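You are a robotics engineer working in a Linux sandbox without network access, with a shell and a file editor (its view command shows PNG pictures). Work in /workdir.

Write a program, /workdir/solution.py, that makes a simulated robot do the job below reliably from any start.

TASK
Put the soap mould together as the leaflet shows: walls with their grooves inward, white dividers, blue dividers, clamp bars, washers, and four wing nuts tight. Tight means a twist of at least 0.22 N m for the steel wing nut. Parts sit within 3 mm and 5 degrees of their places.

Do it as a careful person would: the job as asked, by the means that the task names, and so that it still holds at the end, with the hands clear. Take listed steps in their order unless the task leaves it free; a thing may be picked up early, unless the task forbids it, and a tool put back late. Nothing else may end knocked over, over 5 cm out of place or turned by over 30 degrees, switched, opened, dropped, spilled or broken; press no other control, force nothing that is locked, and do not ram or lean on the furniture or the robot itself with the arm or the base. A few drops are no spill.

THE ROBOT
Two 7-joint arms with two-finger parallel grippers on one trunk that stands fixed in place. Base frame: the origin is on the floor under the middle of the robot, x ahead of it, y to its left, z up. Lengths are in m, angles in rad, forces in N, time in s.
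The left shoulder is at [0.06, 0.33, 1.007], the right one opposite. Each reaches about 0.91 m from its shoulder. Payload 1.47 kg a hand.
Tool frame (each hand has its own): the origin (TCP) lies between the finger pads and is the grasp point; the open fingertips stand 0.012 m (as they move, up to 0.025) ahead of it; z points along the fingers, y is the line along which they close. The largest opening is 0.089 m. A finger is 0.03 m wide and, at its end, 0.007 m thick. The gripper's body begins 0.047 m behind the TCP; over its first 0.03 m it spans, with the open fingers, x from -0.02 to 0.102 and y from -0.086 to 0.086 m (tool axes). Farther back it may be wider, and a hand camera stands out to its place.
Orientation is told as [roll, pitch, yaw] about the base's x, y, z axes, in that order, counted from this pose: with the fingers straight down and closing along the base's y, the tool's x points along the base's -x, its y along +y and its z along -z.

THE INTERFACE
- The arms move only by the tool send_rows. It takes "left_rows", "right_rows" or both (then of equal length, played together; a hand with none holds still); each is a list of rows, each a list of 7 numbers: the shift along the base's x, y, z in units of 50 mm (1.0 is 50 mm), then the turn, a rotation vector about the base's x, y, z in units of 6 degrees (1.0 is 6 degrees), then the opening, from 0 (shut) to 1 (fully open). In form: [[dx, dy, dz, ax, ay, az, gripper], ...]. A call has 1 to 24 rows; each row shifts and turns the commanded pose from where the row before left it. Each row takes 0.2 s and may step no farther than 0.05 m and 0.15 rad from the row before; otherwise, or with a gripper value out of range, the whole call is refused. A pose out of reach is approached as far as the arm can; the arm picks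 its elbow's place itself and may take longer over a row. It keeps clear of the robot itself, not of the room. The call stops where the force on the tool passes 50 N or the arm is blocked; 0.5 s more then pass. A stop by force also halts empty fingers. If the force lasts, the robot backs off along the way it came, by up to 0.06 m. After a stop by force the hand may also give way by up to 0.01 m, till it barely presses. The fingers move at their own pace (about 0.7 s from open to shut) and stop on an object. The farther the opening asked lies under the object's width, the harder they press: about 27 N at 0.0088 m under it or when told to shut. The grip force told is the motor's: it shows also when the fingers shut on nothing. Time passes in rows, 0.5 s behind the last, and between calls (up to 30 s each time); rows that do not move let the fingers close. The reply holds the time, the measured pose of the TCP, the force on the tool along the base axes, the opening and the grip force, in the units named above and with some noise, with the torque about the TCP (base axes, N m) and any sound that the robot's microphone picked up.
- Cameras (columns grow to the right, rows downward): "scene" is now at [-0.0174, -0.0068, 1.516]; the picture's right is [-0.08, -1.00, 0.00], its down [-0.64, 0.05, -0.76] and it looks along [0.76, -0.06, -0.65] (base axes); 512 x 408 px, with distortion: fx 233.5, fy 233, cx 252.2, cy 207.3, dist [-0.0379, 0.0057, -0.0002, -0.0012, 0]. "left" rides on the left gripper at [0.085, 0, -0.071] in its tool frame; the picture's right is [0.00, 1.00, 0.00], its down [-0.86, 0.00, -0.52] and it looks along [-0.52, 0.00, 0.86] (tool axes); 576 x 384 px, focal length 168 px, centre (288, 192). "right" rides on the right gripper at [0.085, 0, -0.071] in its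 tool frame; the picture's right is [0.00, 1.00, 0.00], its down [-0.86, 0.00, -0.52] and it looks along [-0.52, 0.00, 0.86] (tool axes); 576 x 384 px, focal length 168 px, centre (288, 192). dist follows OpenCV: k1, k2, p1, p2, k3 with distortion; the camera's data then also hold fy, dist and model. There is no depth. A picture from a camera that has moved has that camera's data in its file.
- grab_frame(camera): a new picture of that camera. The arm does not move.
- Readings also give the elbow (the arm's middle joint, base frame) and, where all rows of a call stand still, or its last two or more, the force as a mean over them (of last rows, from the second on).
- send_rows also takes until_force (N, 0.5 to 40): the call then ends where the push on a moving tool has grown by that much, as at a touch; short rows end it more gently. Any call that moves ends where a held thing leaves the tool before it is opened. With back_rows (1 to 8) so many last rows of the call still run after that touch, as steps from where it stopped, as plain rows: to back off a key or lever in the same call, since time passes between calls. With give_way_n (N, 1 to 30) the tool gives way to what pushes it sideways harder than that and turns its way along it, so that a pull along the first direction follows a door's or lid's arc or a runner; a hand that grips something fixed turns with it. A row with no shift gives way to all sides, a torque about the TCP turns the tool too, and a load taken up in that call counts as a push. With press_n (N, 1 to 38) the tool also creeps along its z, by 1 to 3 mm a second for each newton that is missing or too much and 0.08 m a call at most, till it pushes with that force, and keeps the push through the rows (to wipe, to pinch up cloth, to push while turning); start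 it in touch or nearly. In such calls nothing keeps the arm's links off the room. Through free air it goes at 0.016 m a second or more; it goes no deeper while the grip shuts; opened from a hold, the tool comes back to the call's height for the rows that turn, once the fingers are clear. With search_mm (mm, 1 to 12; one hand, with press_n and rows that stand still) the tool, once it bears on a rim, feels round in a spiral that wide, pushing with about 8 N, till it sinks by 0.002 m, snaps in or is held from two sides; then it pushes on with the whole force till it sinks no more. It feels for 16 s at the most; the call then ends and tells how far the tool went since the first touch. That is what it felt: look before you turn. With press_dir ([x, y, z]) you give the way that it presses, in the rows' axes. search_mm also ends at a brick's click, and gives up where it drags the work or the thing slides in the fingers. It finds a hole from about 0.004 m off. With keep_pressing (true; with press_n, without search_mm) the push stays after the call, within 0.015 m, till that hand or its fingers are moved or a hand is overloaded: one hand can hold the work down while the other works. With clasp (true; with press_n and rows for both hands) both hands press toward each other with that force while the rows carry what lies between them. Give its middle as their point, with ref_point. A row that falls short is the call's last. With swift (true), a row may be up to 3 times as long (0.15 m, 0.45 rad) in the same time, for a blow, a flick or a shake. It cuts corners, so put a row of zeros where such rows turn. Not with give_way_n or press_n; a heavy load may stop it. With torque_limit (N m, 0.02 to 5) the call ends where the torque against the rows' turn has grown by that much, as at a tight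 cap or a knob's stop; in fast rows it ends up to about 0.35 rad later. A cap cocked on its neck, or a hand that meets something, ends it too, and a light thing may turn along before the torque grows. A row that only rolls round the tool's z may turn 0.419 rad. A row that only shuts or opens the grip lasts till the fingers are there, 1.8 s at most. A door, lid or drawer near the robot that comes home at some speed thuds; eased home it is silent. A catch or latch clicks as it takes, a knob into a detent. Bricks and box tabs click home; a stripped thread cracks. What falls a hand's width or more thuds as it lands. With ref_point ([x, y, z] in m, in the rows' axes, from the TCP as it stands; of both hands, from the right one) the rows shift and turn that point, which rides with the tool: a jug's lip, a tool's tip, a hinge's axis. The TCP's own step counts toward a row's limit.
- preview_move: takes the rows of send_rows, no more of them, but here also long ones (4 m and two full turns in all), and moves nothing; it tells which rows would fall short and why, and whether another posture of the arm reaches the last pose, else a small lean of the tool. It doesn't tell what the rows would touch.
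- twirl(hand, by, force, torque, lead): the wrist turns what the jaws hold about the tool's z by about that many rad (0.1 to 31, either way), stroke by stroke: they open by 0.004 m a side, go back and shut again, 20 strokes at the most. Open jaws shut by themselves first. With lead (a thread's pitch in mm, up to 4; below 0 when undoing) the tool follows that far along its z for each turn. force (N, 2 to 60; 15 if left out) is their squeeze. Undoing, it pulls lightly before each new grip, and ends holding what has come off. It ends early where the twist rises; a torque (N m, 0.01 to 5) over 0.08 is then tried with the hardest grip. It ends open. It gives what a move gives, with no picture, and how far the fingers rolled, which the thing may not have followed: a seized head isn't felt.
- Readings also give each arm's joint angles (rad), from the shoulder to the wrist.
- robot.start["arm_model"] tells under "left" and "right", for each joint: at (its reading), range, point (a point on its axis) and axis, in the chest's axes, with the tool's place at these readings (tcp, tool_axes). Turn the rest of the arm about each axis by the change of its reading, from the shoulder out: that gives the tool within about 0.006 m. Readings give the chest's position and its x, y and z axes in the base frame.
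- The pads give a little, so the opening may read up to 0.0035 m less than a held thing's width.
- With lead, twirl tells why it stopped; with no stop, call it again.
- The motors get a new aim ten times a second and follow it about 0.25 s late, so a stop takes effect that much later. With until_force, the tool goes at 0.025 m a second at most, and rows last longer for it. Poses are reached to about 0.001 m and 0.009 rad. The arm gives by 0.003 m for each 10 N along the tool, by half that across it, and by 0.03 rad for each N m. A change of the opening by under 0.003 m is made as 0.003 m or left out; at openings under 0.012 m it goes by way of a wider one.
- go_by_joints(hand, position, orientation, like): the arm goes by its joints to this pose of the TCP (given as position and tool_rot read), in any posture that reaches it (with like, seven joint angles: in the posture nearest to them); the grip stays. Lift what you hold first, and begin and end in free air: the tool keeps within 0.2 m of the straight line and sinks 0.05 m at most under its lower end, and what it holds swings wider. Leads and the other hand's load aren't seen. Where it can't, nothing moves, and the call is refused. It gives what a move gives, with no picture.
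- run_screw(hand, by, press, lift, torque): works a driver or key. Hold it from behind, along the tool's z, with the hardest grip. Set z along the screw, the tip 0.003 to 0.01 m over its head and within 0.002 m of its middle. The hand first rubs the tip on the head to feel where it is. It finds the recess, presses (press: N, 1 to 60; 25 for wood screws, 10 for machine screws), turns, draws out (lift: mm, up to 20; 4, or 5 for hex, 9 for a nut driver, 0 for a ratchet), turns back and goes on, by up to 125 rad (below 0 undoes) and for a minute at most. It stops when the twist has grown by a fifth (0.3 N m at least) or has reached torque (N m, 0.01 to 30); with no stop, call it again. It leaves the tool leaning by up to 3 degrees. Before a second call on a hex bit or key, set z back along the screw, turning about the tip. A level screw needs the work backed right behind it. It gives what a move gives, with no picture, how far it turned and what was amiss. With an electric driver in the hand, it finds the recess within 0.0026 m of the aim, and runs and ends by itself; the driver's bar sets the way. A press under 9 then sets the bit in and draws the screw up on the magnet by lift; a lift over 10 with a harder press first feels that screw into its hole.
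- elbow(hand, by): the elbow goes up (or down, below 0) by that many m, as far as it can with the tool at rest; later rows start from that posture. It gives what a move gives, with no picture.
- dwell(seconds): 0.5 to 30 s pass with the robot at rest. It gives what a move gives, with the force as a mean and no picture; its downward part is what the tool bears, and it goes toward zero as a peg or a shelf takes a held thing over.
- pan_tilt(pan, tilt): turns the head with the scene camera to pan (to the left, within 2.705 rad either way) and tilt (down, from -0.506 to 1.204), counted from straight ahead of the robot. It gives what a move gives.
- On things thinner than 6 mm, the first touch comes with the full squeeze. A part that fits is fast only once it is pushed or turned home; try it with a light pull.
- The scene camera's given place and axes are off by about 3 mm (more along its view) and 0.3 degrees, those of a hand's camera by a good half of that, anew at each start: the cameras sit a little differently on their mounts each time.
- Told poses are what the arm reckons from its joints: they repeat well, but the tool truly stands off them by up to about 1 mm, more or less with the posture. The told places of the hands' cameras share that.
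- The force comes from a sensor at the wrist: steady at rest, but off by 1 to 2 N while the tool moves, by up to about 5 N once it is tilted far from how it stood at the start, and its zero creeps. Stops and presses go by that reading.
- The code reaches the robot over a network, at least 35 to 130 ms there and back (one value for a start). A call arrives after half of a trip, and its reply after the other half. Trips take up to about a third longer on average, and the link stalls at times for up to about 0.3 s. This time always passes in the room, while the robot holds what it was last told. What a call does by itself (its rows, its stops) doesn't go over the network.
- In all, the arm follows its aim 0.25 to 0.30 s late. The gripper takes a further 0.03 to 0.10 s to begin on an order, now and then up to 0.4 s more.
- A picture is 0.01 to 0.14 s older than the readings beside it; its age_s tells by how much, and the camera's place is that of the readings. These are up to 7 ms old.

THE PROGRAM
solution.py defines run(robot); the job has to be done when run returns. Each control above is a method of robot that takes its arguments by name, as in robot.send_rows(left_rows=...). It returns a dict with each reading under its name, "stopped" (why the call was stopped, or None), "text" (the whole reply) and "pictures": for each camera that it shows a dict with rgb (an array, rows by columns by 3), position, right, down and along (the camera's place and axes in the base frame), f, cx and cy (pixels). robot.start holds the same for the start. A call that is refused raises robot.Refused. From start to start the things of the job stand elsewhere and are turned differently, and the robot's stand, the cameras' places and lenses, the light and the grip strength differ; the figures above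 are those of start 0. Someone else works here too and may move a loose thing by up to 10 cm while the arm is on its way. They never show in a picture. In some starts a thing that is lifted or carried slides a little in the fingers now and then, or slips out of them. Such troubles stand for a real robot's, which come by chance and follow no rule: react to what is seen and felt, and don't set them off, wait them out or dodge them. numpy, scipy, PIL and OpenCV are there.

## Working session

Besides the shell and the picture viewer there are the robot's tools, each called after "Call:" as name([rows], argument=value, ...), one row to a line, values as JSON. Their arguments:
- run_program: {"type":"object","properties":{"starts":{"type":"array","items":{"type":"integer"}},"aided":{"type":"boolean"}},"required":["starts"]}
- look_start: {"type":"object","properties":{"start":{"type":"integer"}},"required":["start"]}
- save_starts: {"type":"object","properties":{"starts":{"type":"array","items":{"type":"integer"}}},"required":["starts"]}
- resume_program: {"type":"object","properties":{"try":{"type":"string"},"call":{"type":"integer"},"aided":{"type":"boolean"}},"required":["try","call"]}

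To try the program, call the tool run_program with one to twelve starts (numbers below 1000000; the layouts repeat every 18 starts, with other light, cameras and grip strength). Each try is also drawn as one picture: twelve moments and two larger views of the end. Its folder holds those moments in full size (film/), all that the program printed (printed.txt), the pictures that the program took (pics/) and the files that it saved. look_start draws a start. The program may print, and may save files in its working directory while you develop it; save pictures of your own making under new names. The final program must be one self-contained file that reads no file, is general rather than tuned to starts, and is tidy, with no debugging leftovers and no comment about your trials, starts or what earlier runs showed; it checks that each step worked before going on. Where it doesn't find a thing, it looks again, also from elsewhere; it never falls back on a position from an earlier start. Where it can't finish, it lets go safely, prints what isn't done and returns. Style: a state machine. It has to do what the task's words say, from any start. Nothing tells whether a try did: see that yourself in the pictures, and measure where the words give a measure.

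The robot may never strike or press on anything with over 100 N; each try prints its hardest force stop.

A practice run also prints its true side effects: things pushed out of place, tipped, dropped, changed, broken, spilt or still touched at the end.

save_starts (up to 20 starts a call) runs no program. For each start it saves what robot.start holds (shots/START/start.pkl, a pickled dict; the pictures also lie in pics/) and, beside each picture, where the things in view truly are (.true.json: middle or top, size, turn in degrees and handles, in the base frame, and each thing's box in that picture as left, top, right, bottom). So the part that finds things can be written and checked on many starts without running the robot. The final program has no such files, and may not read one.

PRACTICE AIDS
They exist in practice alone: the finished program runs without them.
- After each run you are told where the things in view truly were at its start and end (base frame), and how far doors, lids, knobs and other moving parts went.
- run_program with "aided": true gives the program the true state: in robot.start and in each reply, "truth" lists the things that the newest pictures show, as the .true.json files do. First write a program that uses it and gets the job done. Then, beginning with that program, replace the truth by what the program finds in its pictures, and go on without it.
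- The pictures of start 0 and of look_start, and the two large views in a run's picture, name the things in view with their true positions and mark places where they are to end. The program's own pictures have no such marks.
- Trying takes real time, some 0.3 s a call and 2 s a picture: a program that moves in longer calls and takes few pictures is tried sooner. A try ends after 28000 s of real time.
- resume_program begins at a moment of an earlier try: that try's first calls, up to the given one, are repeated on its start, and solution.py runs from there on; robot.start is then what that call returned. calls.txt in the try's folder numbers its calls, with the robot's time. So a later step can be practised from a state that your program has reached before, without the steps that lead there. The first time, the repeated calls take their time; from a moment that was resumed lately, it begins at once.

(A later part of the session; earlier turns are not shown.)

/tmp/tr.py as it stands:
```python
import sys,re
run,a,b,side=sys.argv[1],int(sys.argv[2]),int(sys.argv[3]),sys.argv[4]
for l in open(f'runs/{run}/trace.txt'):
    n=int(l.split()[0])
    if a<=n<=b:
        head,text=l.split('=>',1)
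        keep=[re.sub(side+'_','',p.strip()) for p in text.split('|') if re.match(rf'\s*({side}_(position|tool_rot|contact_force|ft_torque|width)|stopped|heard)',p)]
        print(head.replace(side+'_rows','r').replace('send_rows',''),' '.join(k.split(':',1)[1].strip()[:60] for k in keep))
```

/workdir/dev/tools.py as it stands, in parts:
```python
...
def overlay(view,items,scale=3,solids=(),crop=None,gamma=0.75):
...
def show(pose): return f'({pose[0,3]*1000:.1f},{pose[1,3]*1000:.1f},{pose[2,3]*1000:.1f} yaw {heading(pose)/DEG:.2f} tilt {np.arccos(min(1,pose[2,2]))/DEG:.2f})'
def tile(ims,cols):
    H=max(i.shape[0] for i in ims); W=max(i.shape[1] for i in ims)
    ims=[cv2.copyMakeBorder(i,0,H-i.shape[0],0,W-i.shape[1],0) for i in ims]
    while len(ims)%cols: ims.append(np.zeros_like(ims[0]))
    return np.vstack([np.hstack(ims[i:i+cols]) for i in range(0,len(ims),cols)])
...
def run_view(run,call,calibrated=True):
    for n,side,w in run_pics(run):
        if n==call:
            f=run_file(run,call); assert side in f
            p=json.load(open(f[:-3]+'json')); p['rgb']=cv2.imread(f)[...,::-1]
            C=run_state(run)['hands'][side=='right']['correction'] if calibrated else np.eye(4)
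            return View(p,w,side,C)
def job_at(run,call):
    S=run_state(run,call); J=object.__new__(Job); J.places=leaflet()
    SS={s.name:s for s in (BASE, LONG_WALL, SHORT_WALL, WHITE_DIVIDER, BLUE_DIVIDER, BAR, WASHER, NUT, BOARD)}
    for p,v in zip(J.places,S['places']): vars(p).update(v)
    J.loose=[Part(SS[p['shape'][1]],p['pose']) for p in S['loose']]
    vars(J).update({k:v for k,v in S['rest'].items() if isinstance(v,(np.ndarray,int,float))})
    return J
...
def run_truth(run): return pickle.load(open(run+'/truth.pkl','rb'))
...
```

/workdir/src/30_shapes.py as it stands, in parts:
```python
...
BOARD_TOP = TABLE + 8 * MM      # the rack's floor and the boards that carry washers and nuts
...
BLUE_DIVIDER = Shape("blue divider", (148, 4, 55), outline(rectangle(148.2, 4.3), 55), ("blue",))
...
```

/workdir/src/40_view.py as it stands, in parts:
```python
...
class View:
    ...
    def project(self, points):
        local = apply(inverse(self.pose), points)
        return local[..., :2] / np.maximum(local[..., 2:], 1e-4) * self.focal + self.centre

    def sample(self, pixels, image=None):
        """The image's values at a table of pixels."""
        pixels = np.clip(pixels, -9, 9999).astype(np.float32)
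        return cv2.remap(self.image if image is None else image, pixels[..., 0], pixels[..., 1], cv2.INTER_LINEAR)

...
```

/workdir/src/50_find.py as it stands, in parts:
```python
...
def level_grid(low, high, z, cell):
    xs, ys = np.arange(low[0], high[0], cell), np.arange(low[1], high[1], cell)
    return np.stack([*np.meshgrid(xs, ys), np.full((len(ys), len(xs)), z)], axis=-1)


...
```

View /workdir/runs/019_start50/film.png

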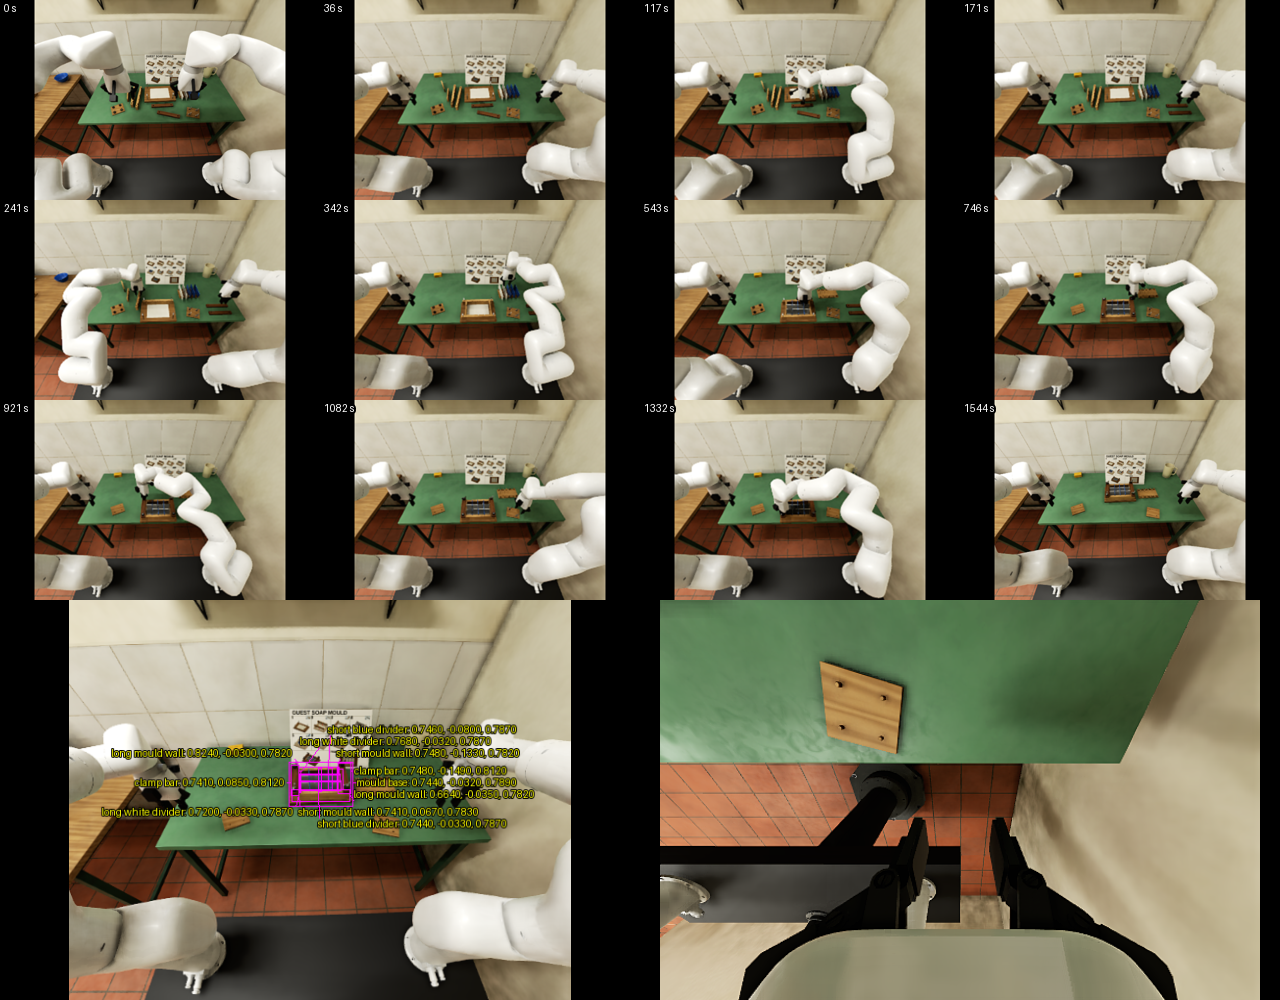

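```bash
cd /workdir && cat > /tmp/a.py <<'E'
exec(open('/workdir/dev/tools.py').read())
run='runs/019_start50'
T=run_truth(run)
for c in sorted(T):
  if 218<c<262:
    print(c,[(t['centre'],t['yaw'],t['tilt']) for t in T[c][0] if 'blue' in t['name'] and t['centre'][1]<-0.2])
J=job_at(run,224)
print([show(p.pose) for p in J.loose if p.shape is BLUE_DIVIDER])
ims=[]
for c in (226,228):
    v=run_view(run,c)
    ims.append(overlay(v,[(p.shape,p.pose) for p in J.loose if p.shape is BLUE_DIVIDER],3,crop=(130,0,450,300)))
cv2.imwrite('/tmp/o.png',tile(ims,2))
E
python /tmp/a.py; grep -n "^\[22[0-9] " runs/019_start50/log.txt | cut -c1-200
```

```text
222 [([0.753, -0.394, 0.776], 3.0, 4)]
224 [([0.753, -0.394, 0.776], 3.0, 4)]
226 [([0.751, -0.354, 0.776], 3.0, 4), ([0.753, -0.394, 0.776], 3.0, 4)]
228 [([0.751, -0.354, 0.776], 3.0, 4), ([0.753, -0.394, 0.776], 3.0, 4)]
232 [([0.751, -0.354, 0.776], 3.0, 4), ([0.753, -0.394, 0.776], 3.0, 4)]
233 [([0.751, -0.354, 0.776], 3.0, 4), ([0.753, -0.394, 0.776], 3.0, 4)]
235 [([0.751, -0.354, 0.776], 3.0, 4), ([0.753, -0.394, 0.776], 3.0, 4)]
236 [([0.751, -0.354, 0.776], 3.0, 4), ([0.753, -0.394, 0.776], 3.0, 4)]
238 [([0.751, -0.354, 0.776], 3.0, 4), ([0.753, -0.394, 0.776], 3.0, 4)]
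239 [([0.751, -0.354, 0.776], 3.0, 4), ([0.753, -0.394, 0.776], 3.0, 4)]
241 [([0.751, -0.354, 0.776], 3.0, 4), ([0.753, -0.394, 0.776], 3.0, 4)]
242 [([0.751, -0.354, 0.776], 3.0, 4), ([0.753, -0.394, 0.776], 3.0, 4)]
245 [([0.751, -0.354, 0.776], 3.0, 4), ([0.753, -0.394, 0.776], 3.0, 4)]
247 [([0.751, -0.354, 0.776], 3.0, 4), ([0.753, -0.394, 0.776], 3.0, 4)]
250 [([0.751, -0.354, 0.776], 3.0, 4), ([0.753, -0.394, 0.776], 3.0, 4)]
252 [([0.751, -0.354, 0.776], 3.0, 4), ([0.753, -0.394, 0.776], 3.0, 4)]
254 [([0.751, -0.354, 0.776], 3.0, 4), ([0.753, -0.394, 0.776], 3.0, 4)]
256 [([0.751, -0.354, 0.776], 3.0, 4), ([0.753, -0.394, 0.776], 3.0, 4)]
261 [([0.753, -0.391, 0.775], 3.0, 0)]
['(751.2,-358.6,748.0 yaw 3.01 tilt 0.00)', '(753.1,-398.5,748.0 yaw 2.95 tilt 0.00)']
215:[220 425s] STATE check
216:[222 427s] pic 222 right 0.0601
217:[224 429s] pic 224 right 0.0601
218:[224 429s] mould (530.3,-10.1,740.0 -89.52) moved <0.1,0.2,0.0 r 0.0,0.0,-0.02>  m=0.85 n=1135
219:[224 429s]   seated middle blue divider <0.4,0.5,0.6 r -0.0,-0.1,0.02>  m=0.95 n=108
220:[224 429s] STATE choose
221:[224 429s] STATE pick
222:[224 429s] pick blue divider (751.2,-358.6,748.0 3.01) right grip <0.0,0.0,49.0 r 180.0,-0.0,0.00> to (529.9,37.9,759.6 0.48) 1.5 0.017
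223:[226 433s] pic 226 right 0.0433
224:[226 433s]   seen <1.4,2.0,0.0 r 0.0,0.0,0.06>  m=0.57 n=54
225:[228 435s] pic 228 right 0.0172
226:[228 435s]   seen <0.1,0.6,0.0 r 0.0,0.0,0.49>  m=0.36 n=54
227:[228 435s] TROUBLE the blue divider is not where it was
228:[228 435s] STATE recover
229:[229 437s] STATE survey
```

View /tmp/o.png

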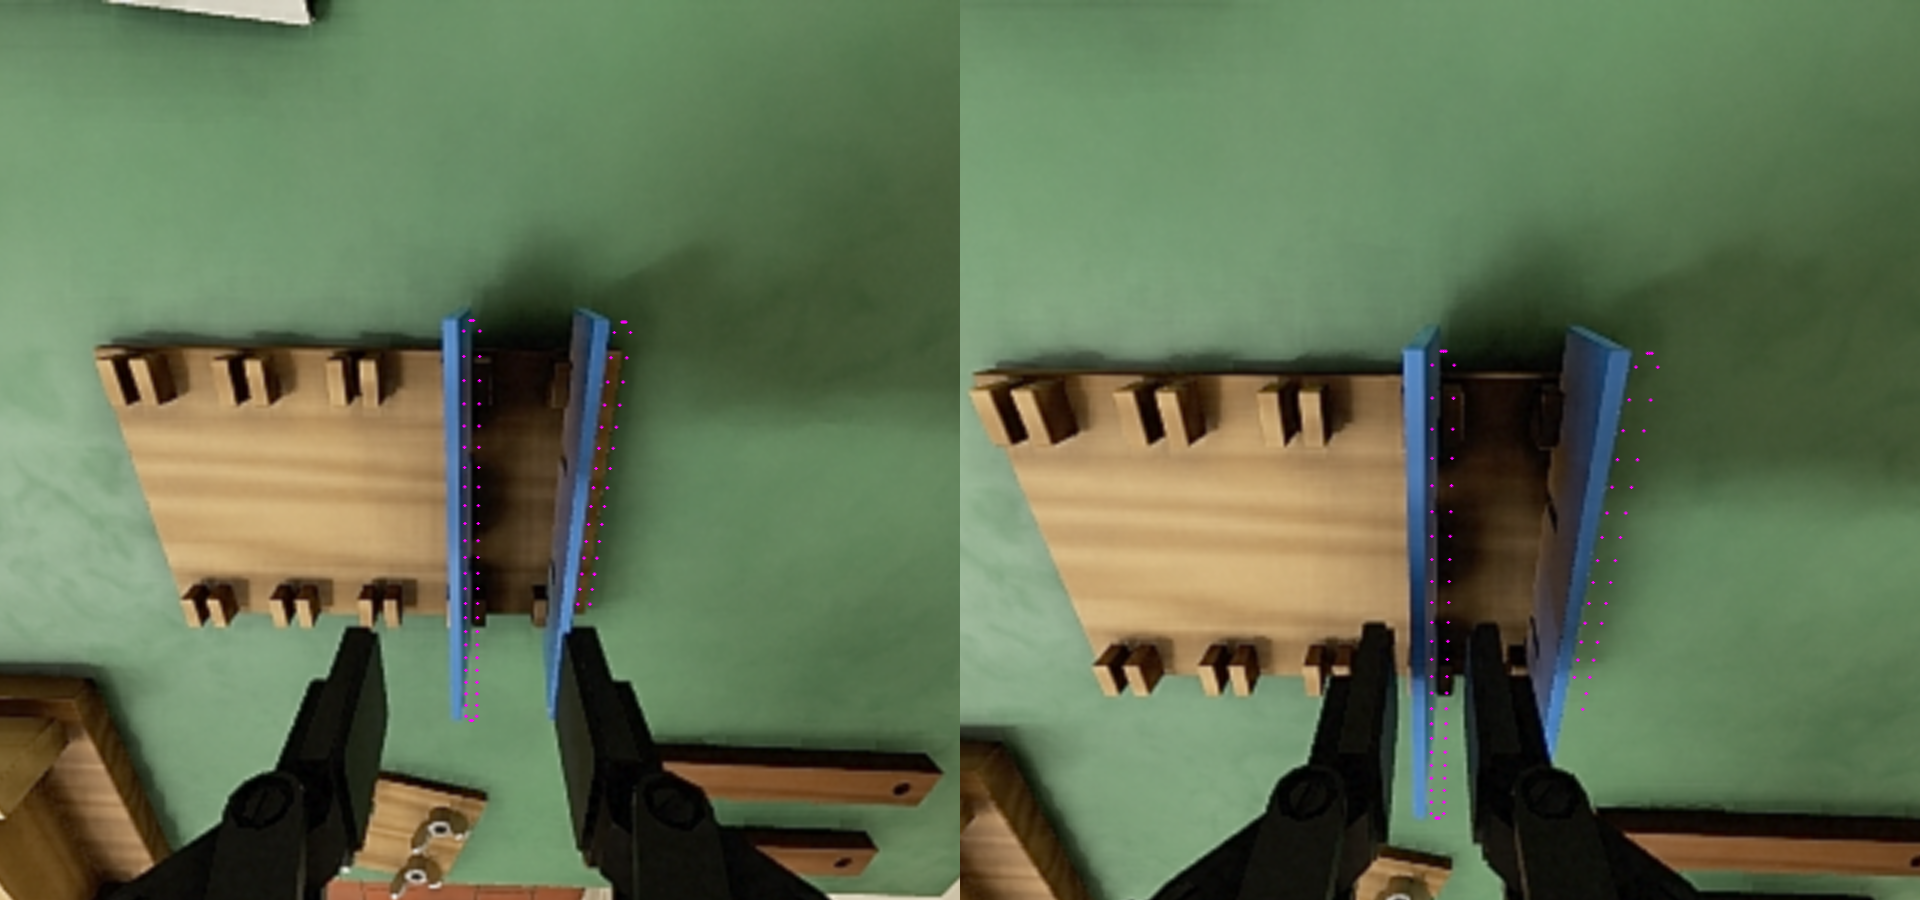

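```bash
cd /workdir && cat > /tmp/a.py <<'E'
exec(open('/workdir/dev/tools.py').read())
run='runs/019_start50'
T=run_truth(run)
for c in sorted(T):
  if 150<c<275:
    print(c,[(t['name'][:7],t['centre'],t['yaw'],t['tilt']) for t in T[c][0] if 'divider' in t['name'] and t['centre'][1]<-0.2])
E
python /tmp/a.py | uniq -f1 | cut -c1-260; grep -A8 "pick white\|pick blue" runs/019_start50/log.txt | grep "pick \|seen\|gripped" | cut -c1-170
```

```text
152 [('long wh', [0.746, -0.238, 0.775], 3.0, 0), ('long wh', [0.748, -0.278, 0.775], 3.0, 0), ('short b', [0.749, -0.318, 0.775], 3.0, 0), ('short b', [0.751, -0.358, 0.775], 3.0, 0), ('short b', [0.753, -0.398, 0.775], 3.0, 0)]
178 [('long wh', [0.746, -0.238, 0.775], 3.0, 0), ('short b', [0.749, -0.318, 0.775], 3.0, 0), ('short b', [0.753, -0.398, 0.775], 3.0, 0)]
185 [('long wh', [0.746, -0.238, 0.775], 3.0, 0), ('short b', [0.749, -0.318, 0.775], 3.0, 0), ('short b', [0.751, -0.358, 0.775], 3.0, 0), ('short b', [0.753, -0.398, 0.775], 3.0, 0)]
187 [('long wh', [0.746, -0.238, 0.775], 3.0, 0), ('short b', [0.749, -0.318, 0.775], 3.0, 0), ('short b', [0.753, -0.398, 0.775], 3.0, 0)]
189 [('long wh', [0.746, -0.238, 0.775], 3.0, 0), ('short b', [0.749, -0.318, 0.775], 3.0, 0), ('short b', [0.751, -0.358, 0.775], 3.0, 0), ('short b', [0.753, -0.398, 0.775], 3.0, 0)]
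196 [('short b', [0.749, -0.318, 0.775], 3.0, 0), ('short b', [0.751, -0.358, 0.775], 3.0, 0), ('short b', [0.753, -0.398, 0.775], 3.0, 0)]
199 [('short b', [0.749, -0.318, 0.775], 3.0, 0), ('short b', [0.753, -0.398, 0.775], 3.0, 0)]
207 [('short b', [0.749, -0.318, 0.775], 3.0, 0), ('short b', [0.751, -0.358, 0.775], 3.0, 0), ('short b', [0.753, -0.398, 0.775], 3.0, 0)]
214 [('short b', [0.753, -0.394, 0.776], 3.0, 4)]
226 [('short b', [0.751, -0.354, 0.776], 3.0, 4), ('short b', [0.753, -0.394, 0.776], 3.0, 4)]
261 [('short b', [0.753, -0.391, 0.775], 3.0, 0)]
[169 339s] pick white divider (747.3,-278.5,748.0 2.88) right grip <0.0,0.0,49.0 r 180.0,-0.0,0.00> to (553.3,-10.4,759.6 90.42) 2.1 0.017
[171 342s]   seen <0.5,0.4,0.0 r 0.0,0.0,-0.41>  m=0.91 n=92
[173 344s]   seen <0.1,0.1,0.0 r 0.0,0.0,0.17>  m=0.70 n=92
[175 348s]   gripped 0.004 <0.1,0.3,-0.6 r -0.0,0.1,0.14> [-1.0, -0.2, 1.8]
[187 369s] pick white divider (745.6,-238.2,748.0 2.79) right grip <0.0,0.0,49.0 r 180.0,-0.0,0.00> to (506.4,-10.0,759.6 90.43) 2.1 0.017
[189 372s]   seen <0.4,0.2,0.0 r 0.0,0.0,-0.28>  m=0.95 n=92
[191 374s]   seen <-0.2,0.0,0.0 r 0.0,0.0,0.12>  m=0.88 n=92
[193 378s]   gripped 0.004 <0.1,0.4,-0.1 r -0.3,-0.1,-0.03> [-0.1, 0.0, 0.0]
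[205 399s] pick blue divider (749.6,-318.6,748.0 2.90) right grip <0.0,0.0,49.0 r 180.0,-0.0,0.00> to (530.4,-10.0,759.6 0.43) 1.2 0.017
[207 403s]   seen <-0.1,0.5,0.0 r 0.0,0.0,-0.51>  m=0.92 n=54
[209 405s]   seen <-0.1,0.5,0.0 r 0.0,0.0,0.18>  m=0.92 n=54
[211 408s]   gripped 0.004 <-0.3,-0.5,0.5 r 0.2,-0.1,-0.22> [-0.2, -0.3, -0.1]
[224 429s] pick blue divider (751.2,-358.6,748.0 3.01) right grip <0.0,0.0,49.0 r 180.0,-0.0,0.00> to (529.9,37.9,759.6 0.48) 1.5 0.017
[226 433s]   seen <1.4,2.0,0.0 r 0.0,0.0,0.06>  m=0.57 n=54
[228 435s]   seen <0.1,0.6,0.0 r 0.0,0.0,0.49>  m=0.36 n=54
[252 463s] pick blue divider (751.3,-353.2,748.0 2.87) right grip <0.0,0.0,49.0 r 180.0,-0.0,0.00> to (529.4,37.6,759.6 0.44) 1.5 0.017
[254 488s]   seen <0.2,0.8,0.0 r 0.0,0.0,0.06>  m=0.92 n=54
[256 490s]   seen <-0.6,-0.0,0.0 r 0.0,0.0,0.11>  m=0.92 n=54
[258 494s]   gripped 0.004 <-0.4,-0.3,-0.1 r 0.1,0.1,-0.26> [-0.5, 0.1, 0.6]
[271 514s] pick blue divider (753.0,-393.0,748.0 2.91) right grip <0.0,0.0,49.0 r 180.0,-0.0,0.00> to (531.1,-58.4,759.6 0.46) 3.2 0.017
[273 520s]   seen <0.5,2.1,0.0 r 0.0,0.0,0.31>  m=0.92 n=54
[275 522s]   seen <0.1,0.3,0.0 r 0.0,0.0,0.06>  m=0.92 n=54
[277 526s]   gripped 0.004 <-0.4,0.8,0.3 r -0.0,-0.1,-0.18> [-0.3, 0.1, 0.6]
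```

```bash
cd /workdir && python /tmp/tr.py 019_start50 208 216 right; cat > /tmp/a.py <<'E'
exec(open('/workdir/dev/tools.py').read())
run='runs/019_start50'
ims=[]
for c in (207,226,273):
    v=run_view(run,c)
    g=level_grid((0.64,-0.45),(0.86,-0.19),BOARD_TOP,0.0005)
    im=np.uint8(v.sample(v.project(g)))[...,::-1].copy()
    for y in np.arange(-0.44,-0.19,0.02): cv2.line(im,(0,int((y+0.45)/0.0005)),(20,int((y+0.45)/0.0005)),(0,0,255))
    ims.append(im)
cv2.imwrite('/tmp/o.png',tile(ims,3))
E
python /tmp/a.py
```

```text
208  {'r': 6}  [0.7496, -0.318, 0.8359] [0.005, -0.002, -3.101] [0.0, 0.1, 0.3] [-0.01, 0.0, 0.0] 0.0164
209 grab_frame {'camera': 'right'}  
210  {'r': 8, 'until_force': 5}  [0.7492, -0.3173, 0.7965] [-0.004, -0.002, -3.093] [-0.2, -0.1, 0.4] [0.02, -0.02, 0.0] 0.0164
211  {'r': 1}  [0.7491, -0.317, 0.7965] [-0.004, -0.002, -3.093] [-0.2, -0.3, -0.1] [0.03, -0.02, 0.0] 0.004
212  {'r': 8}  [0.7495, -0.3174, 0.8594] [-0.004, -0.002, -3.093] [-0.3, -0.2, -0.3] [0.03, -0.05, 0.0] 0.004
213  {'r': 17}  [0.5294, -0.0096, 0.8828] [-0.003, 0.0, -3.136] [0.1, -0.3, -0.1] [0.05, 0.01, 0.01] 0.004
214 grab_frame {'camera': 'right'}  
215  {'r': 1}  [0.5293, -0.012, 0.8829] [-0.005, 0.0, -3.136] [-0.3, -0.1, 0.1] [0.01, -0.03, 0.0] 0.004
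216  {'r': 24, 'until_force': 7}  [0.5298, -0.012, 0.8112] [-0.003, 0.0, -3.136] [0.1, -0.1, 0.1] [0.04, 0.01, 0.01] 0.004
```

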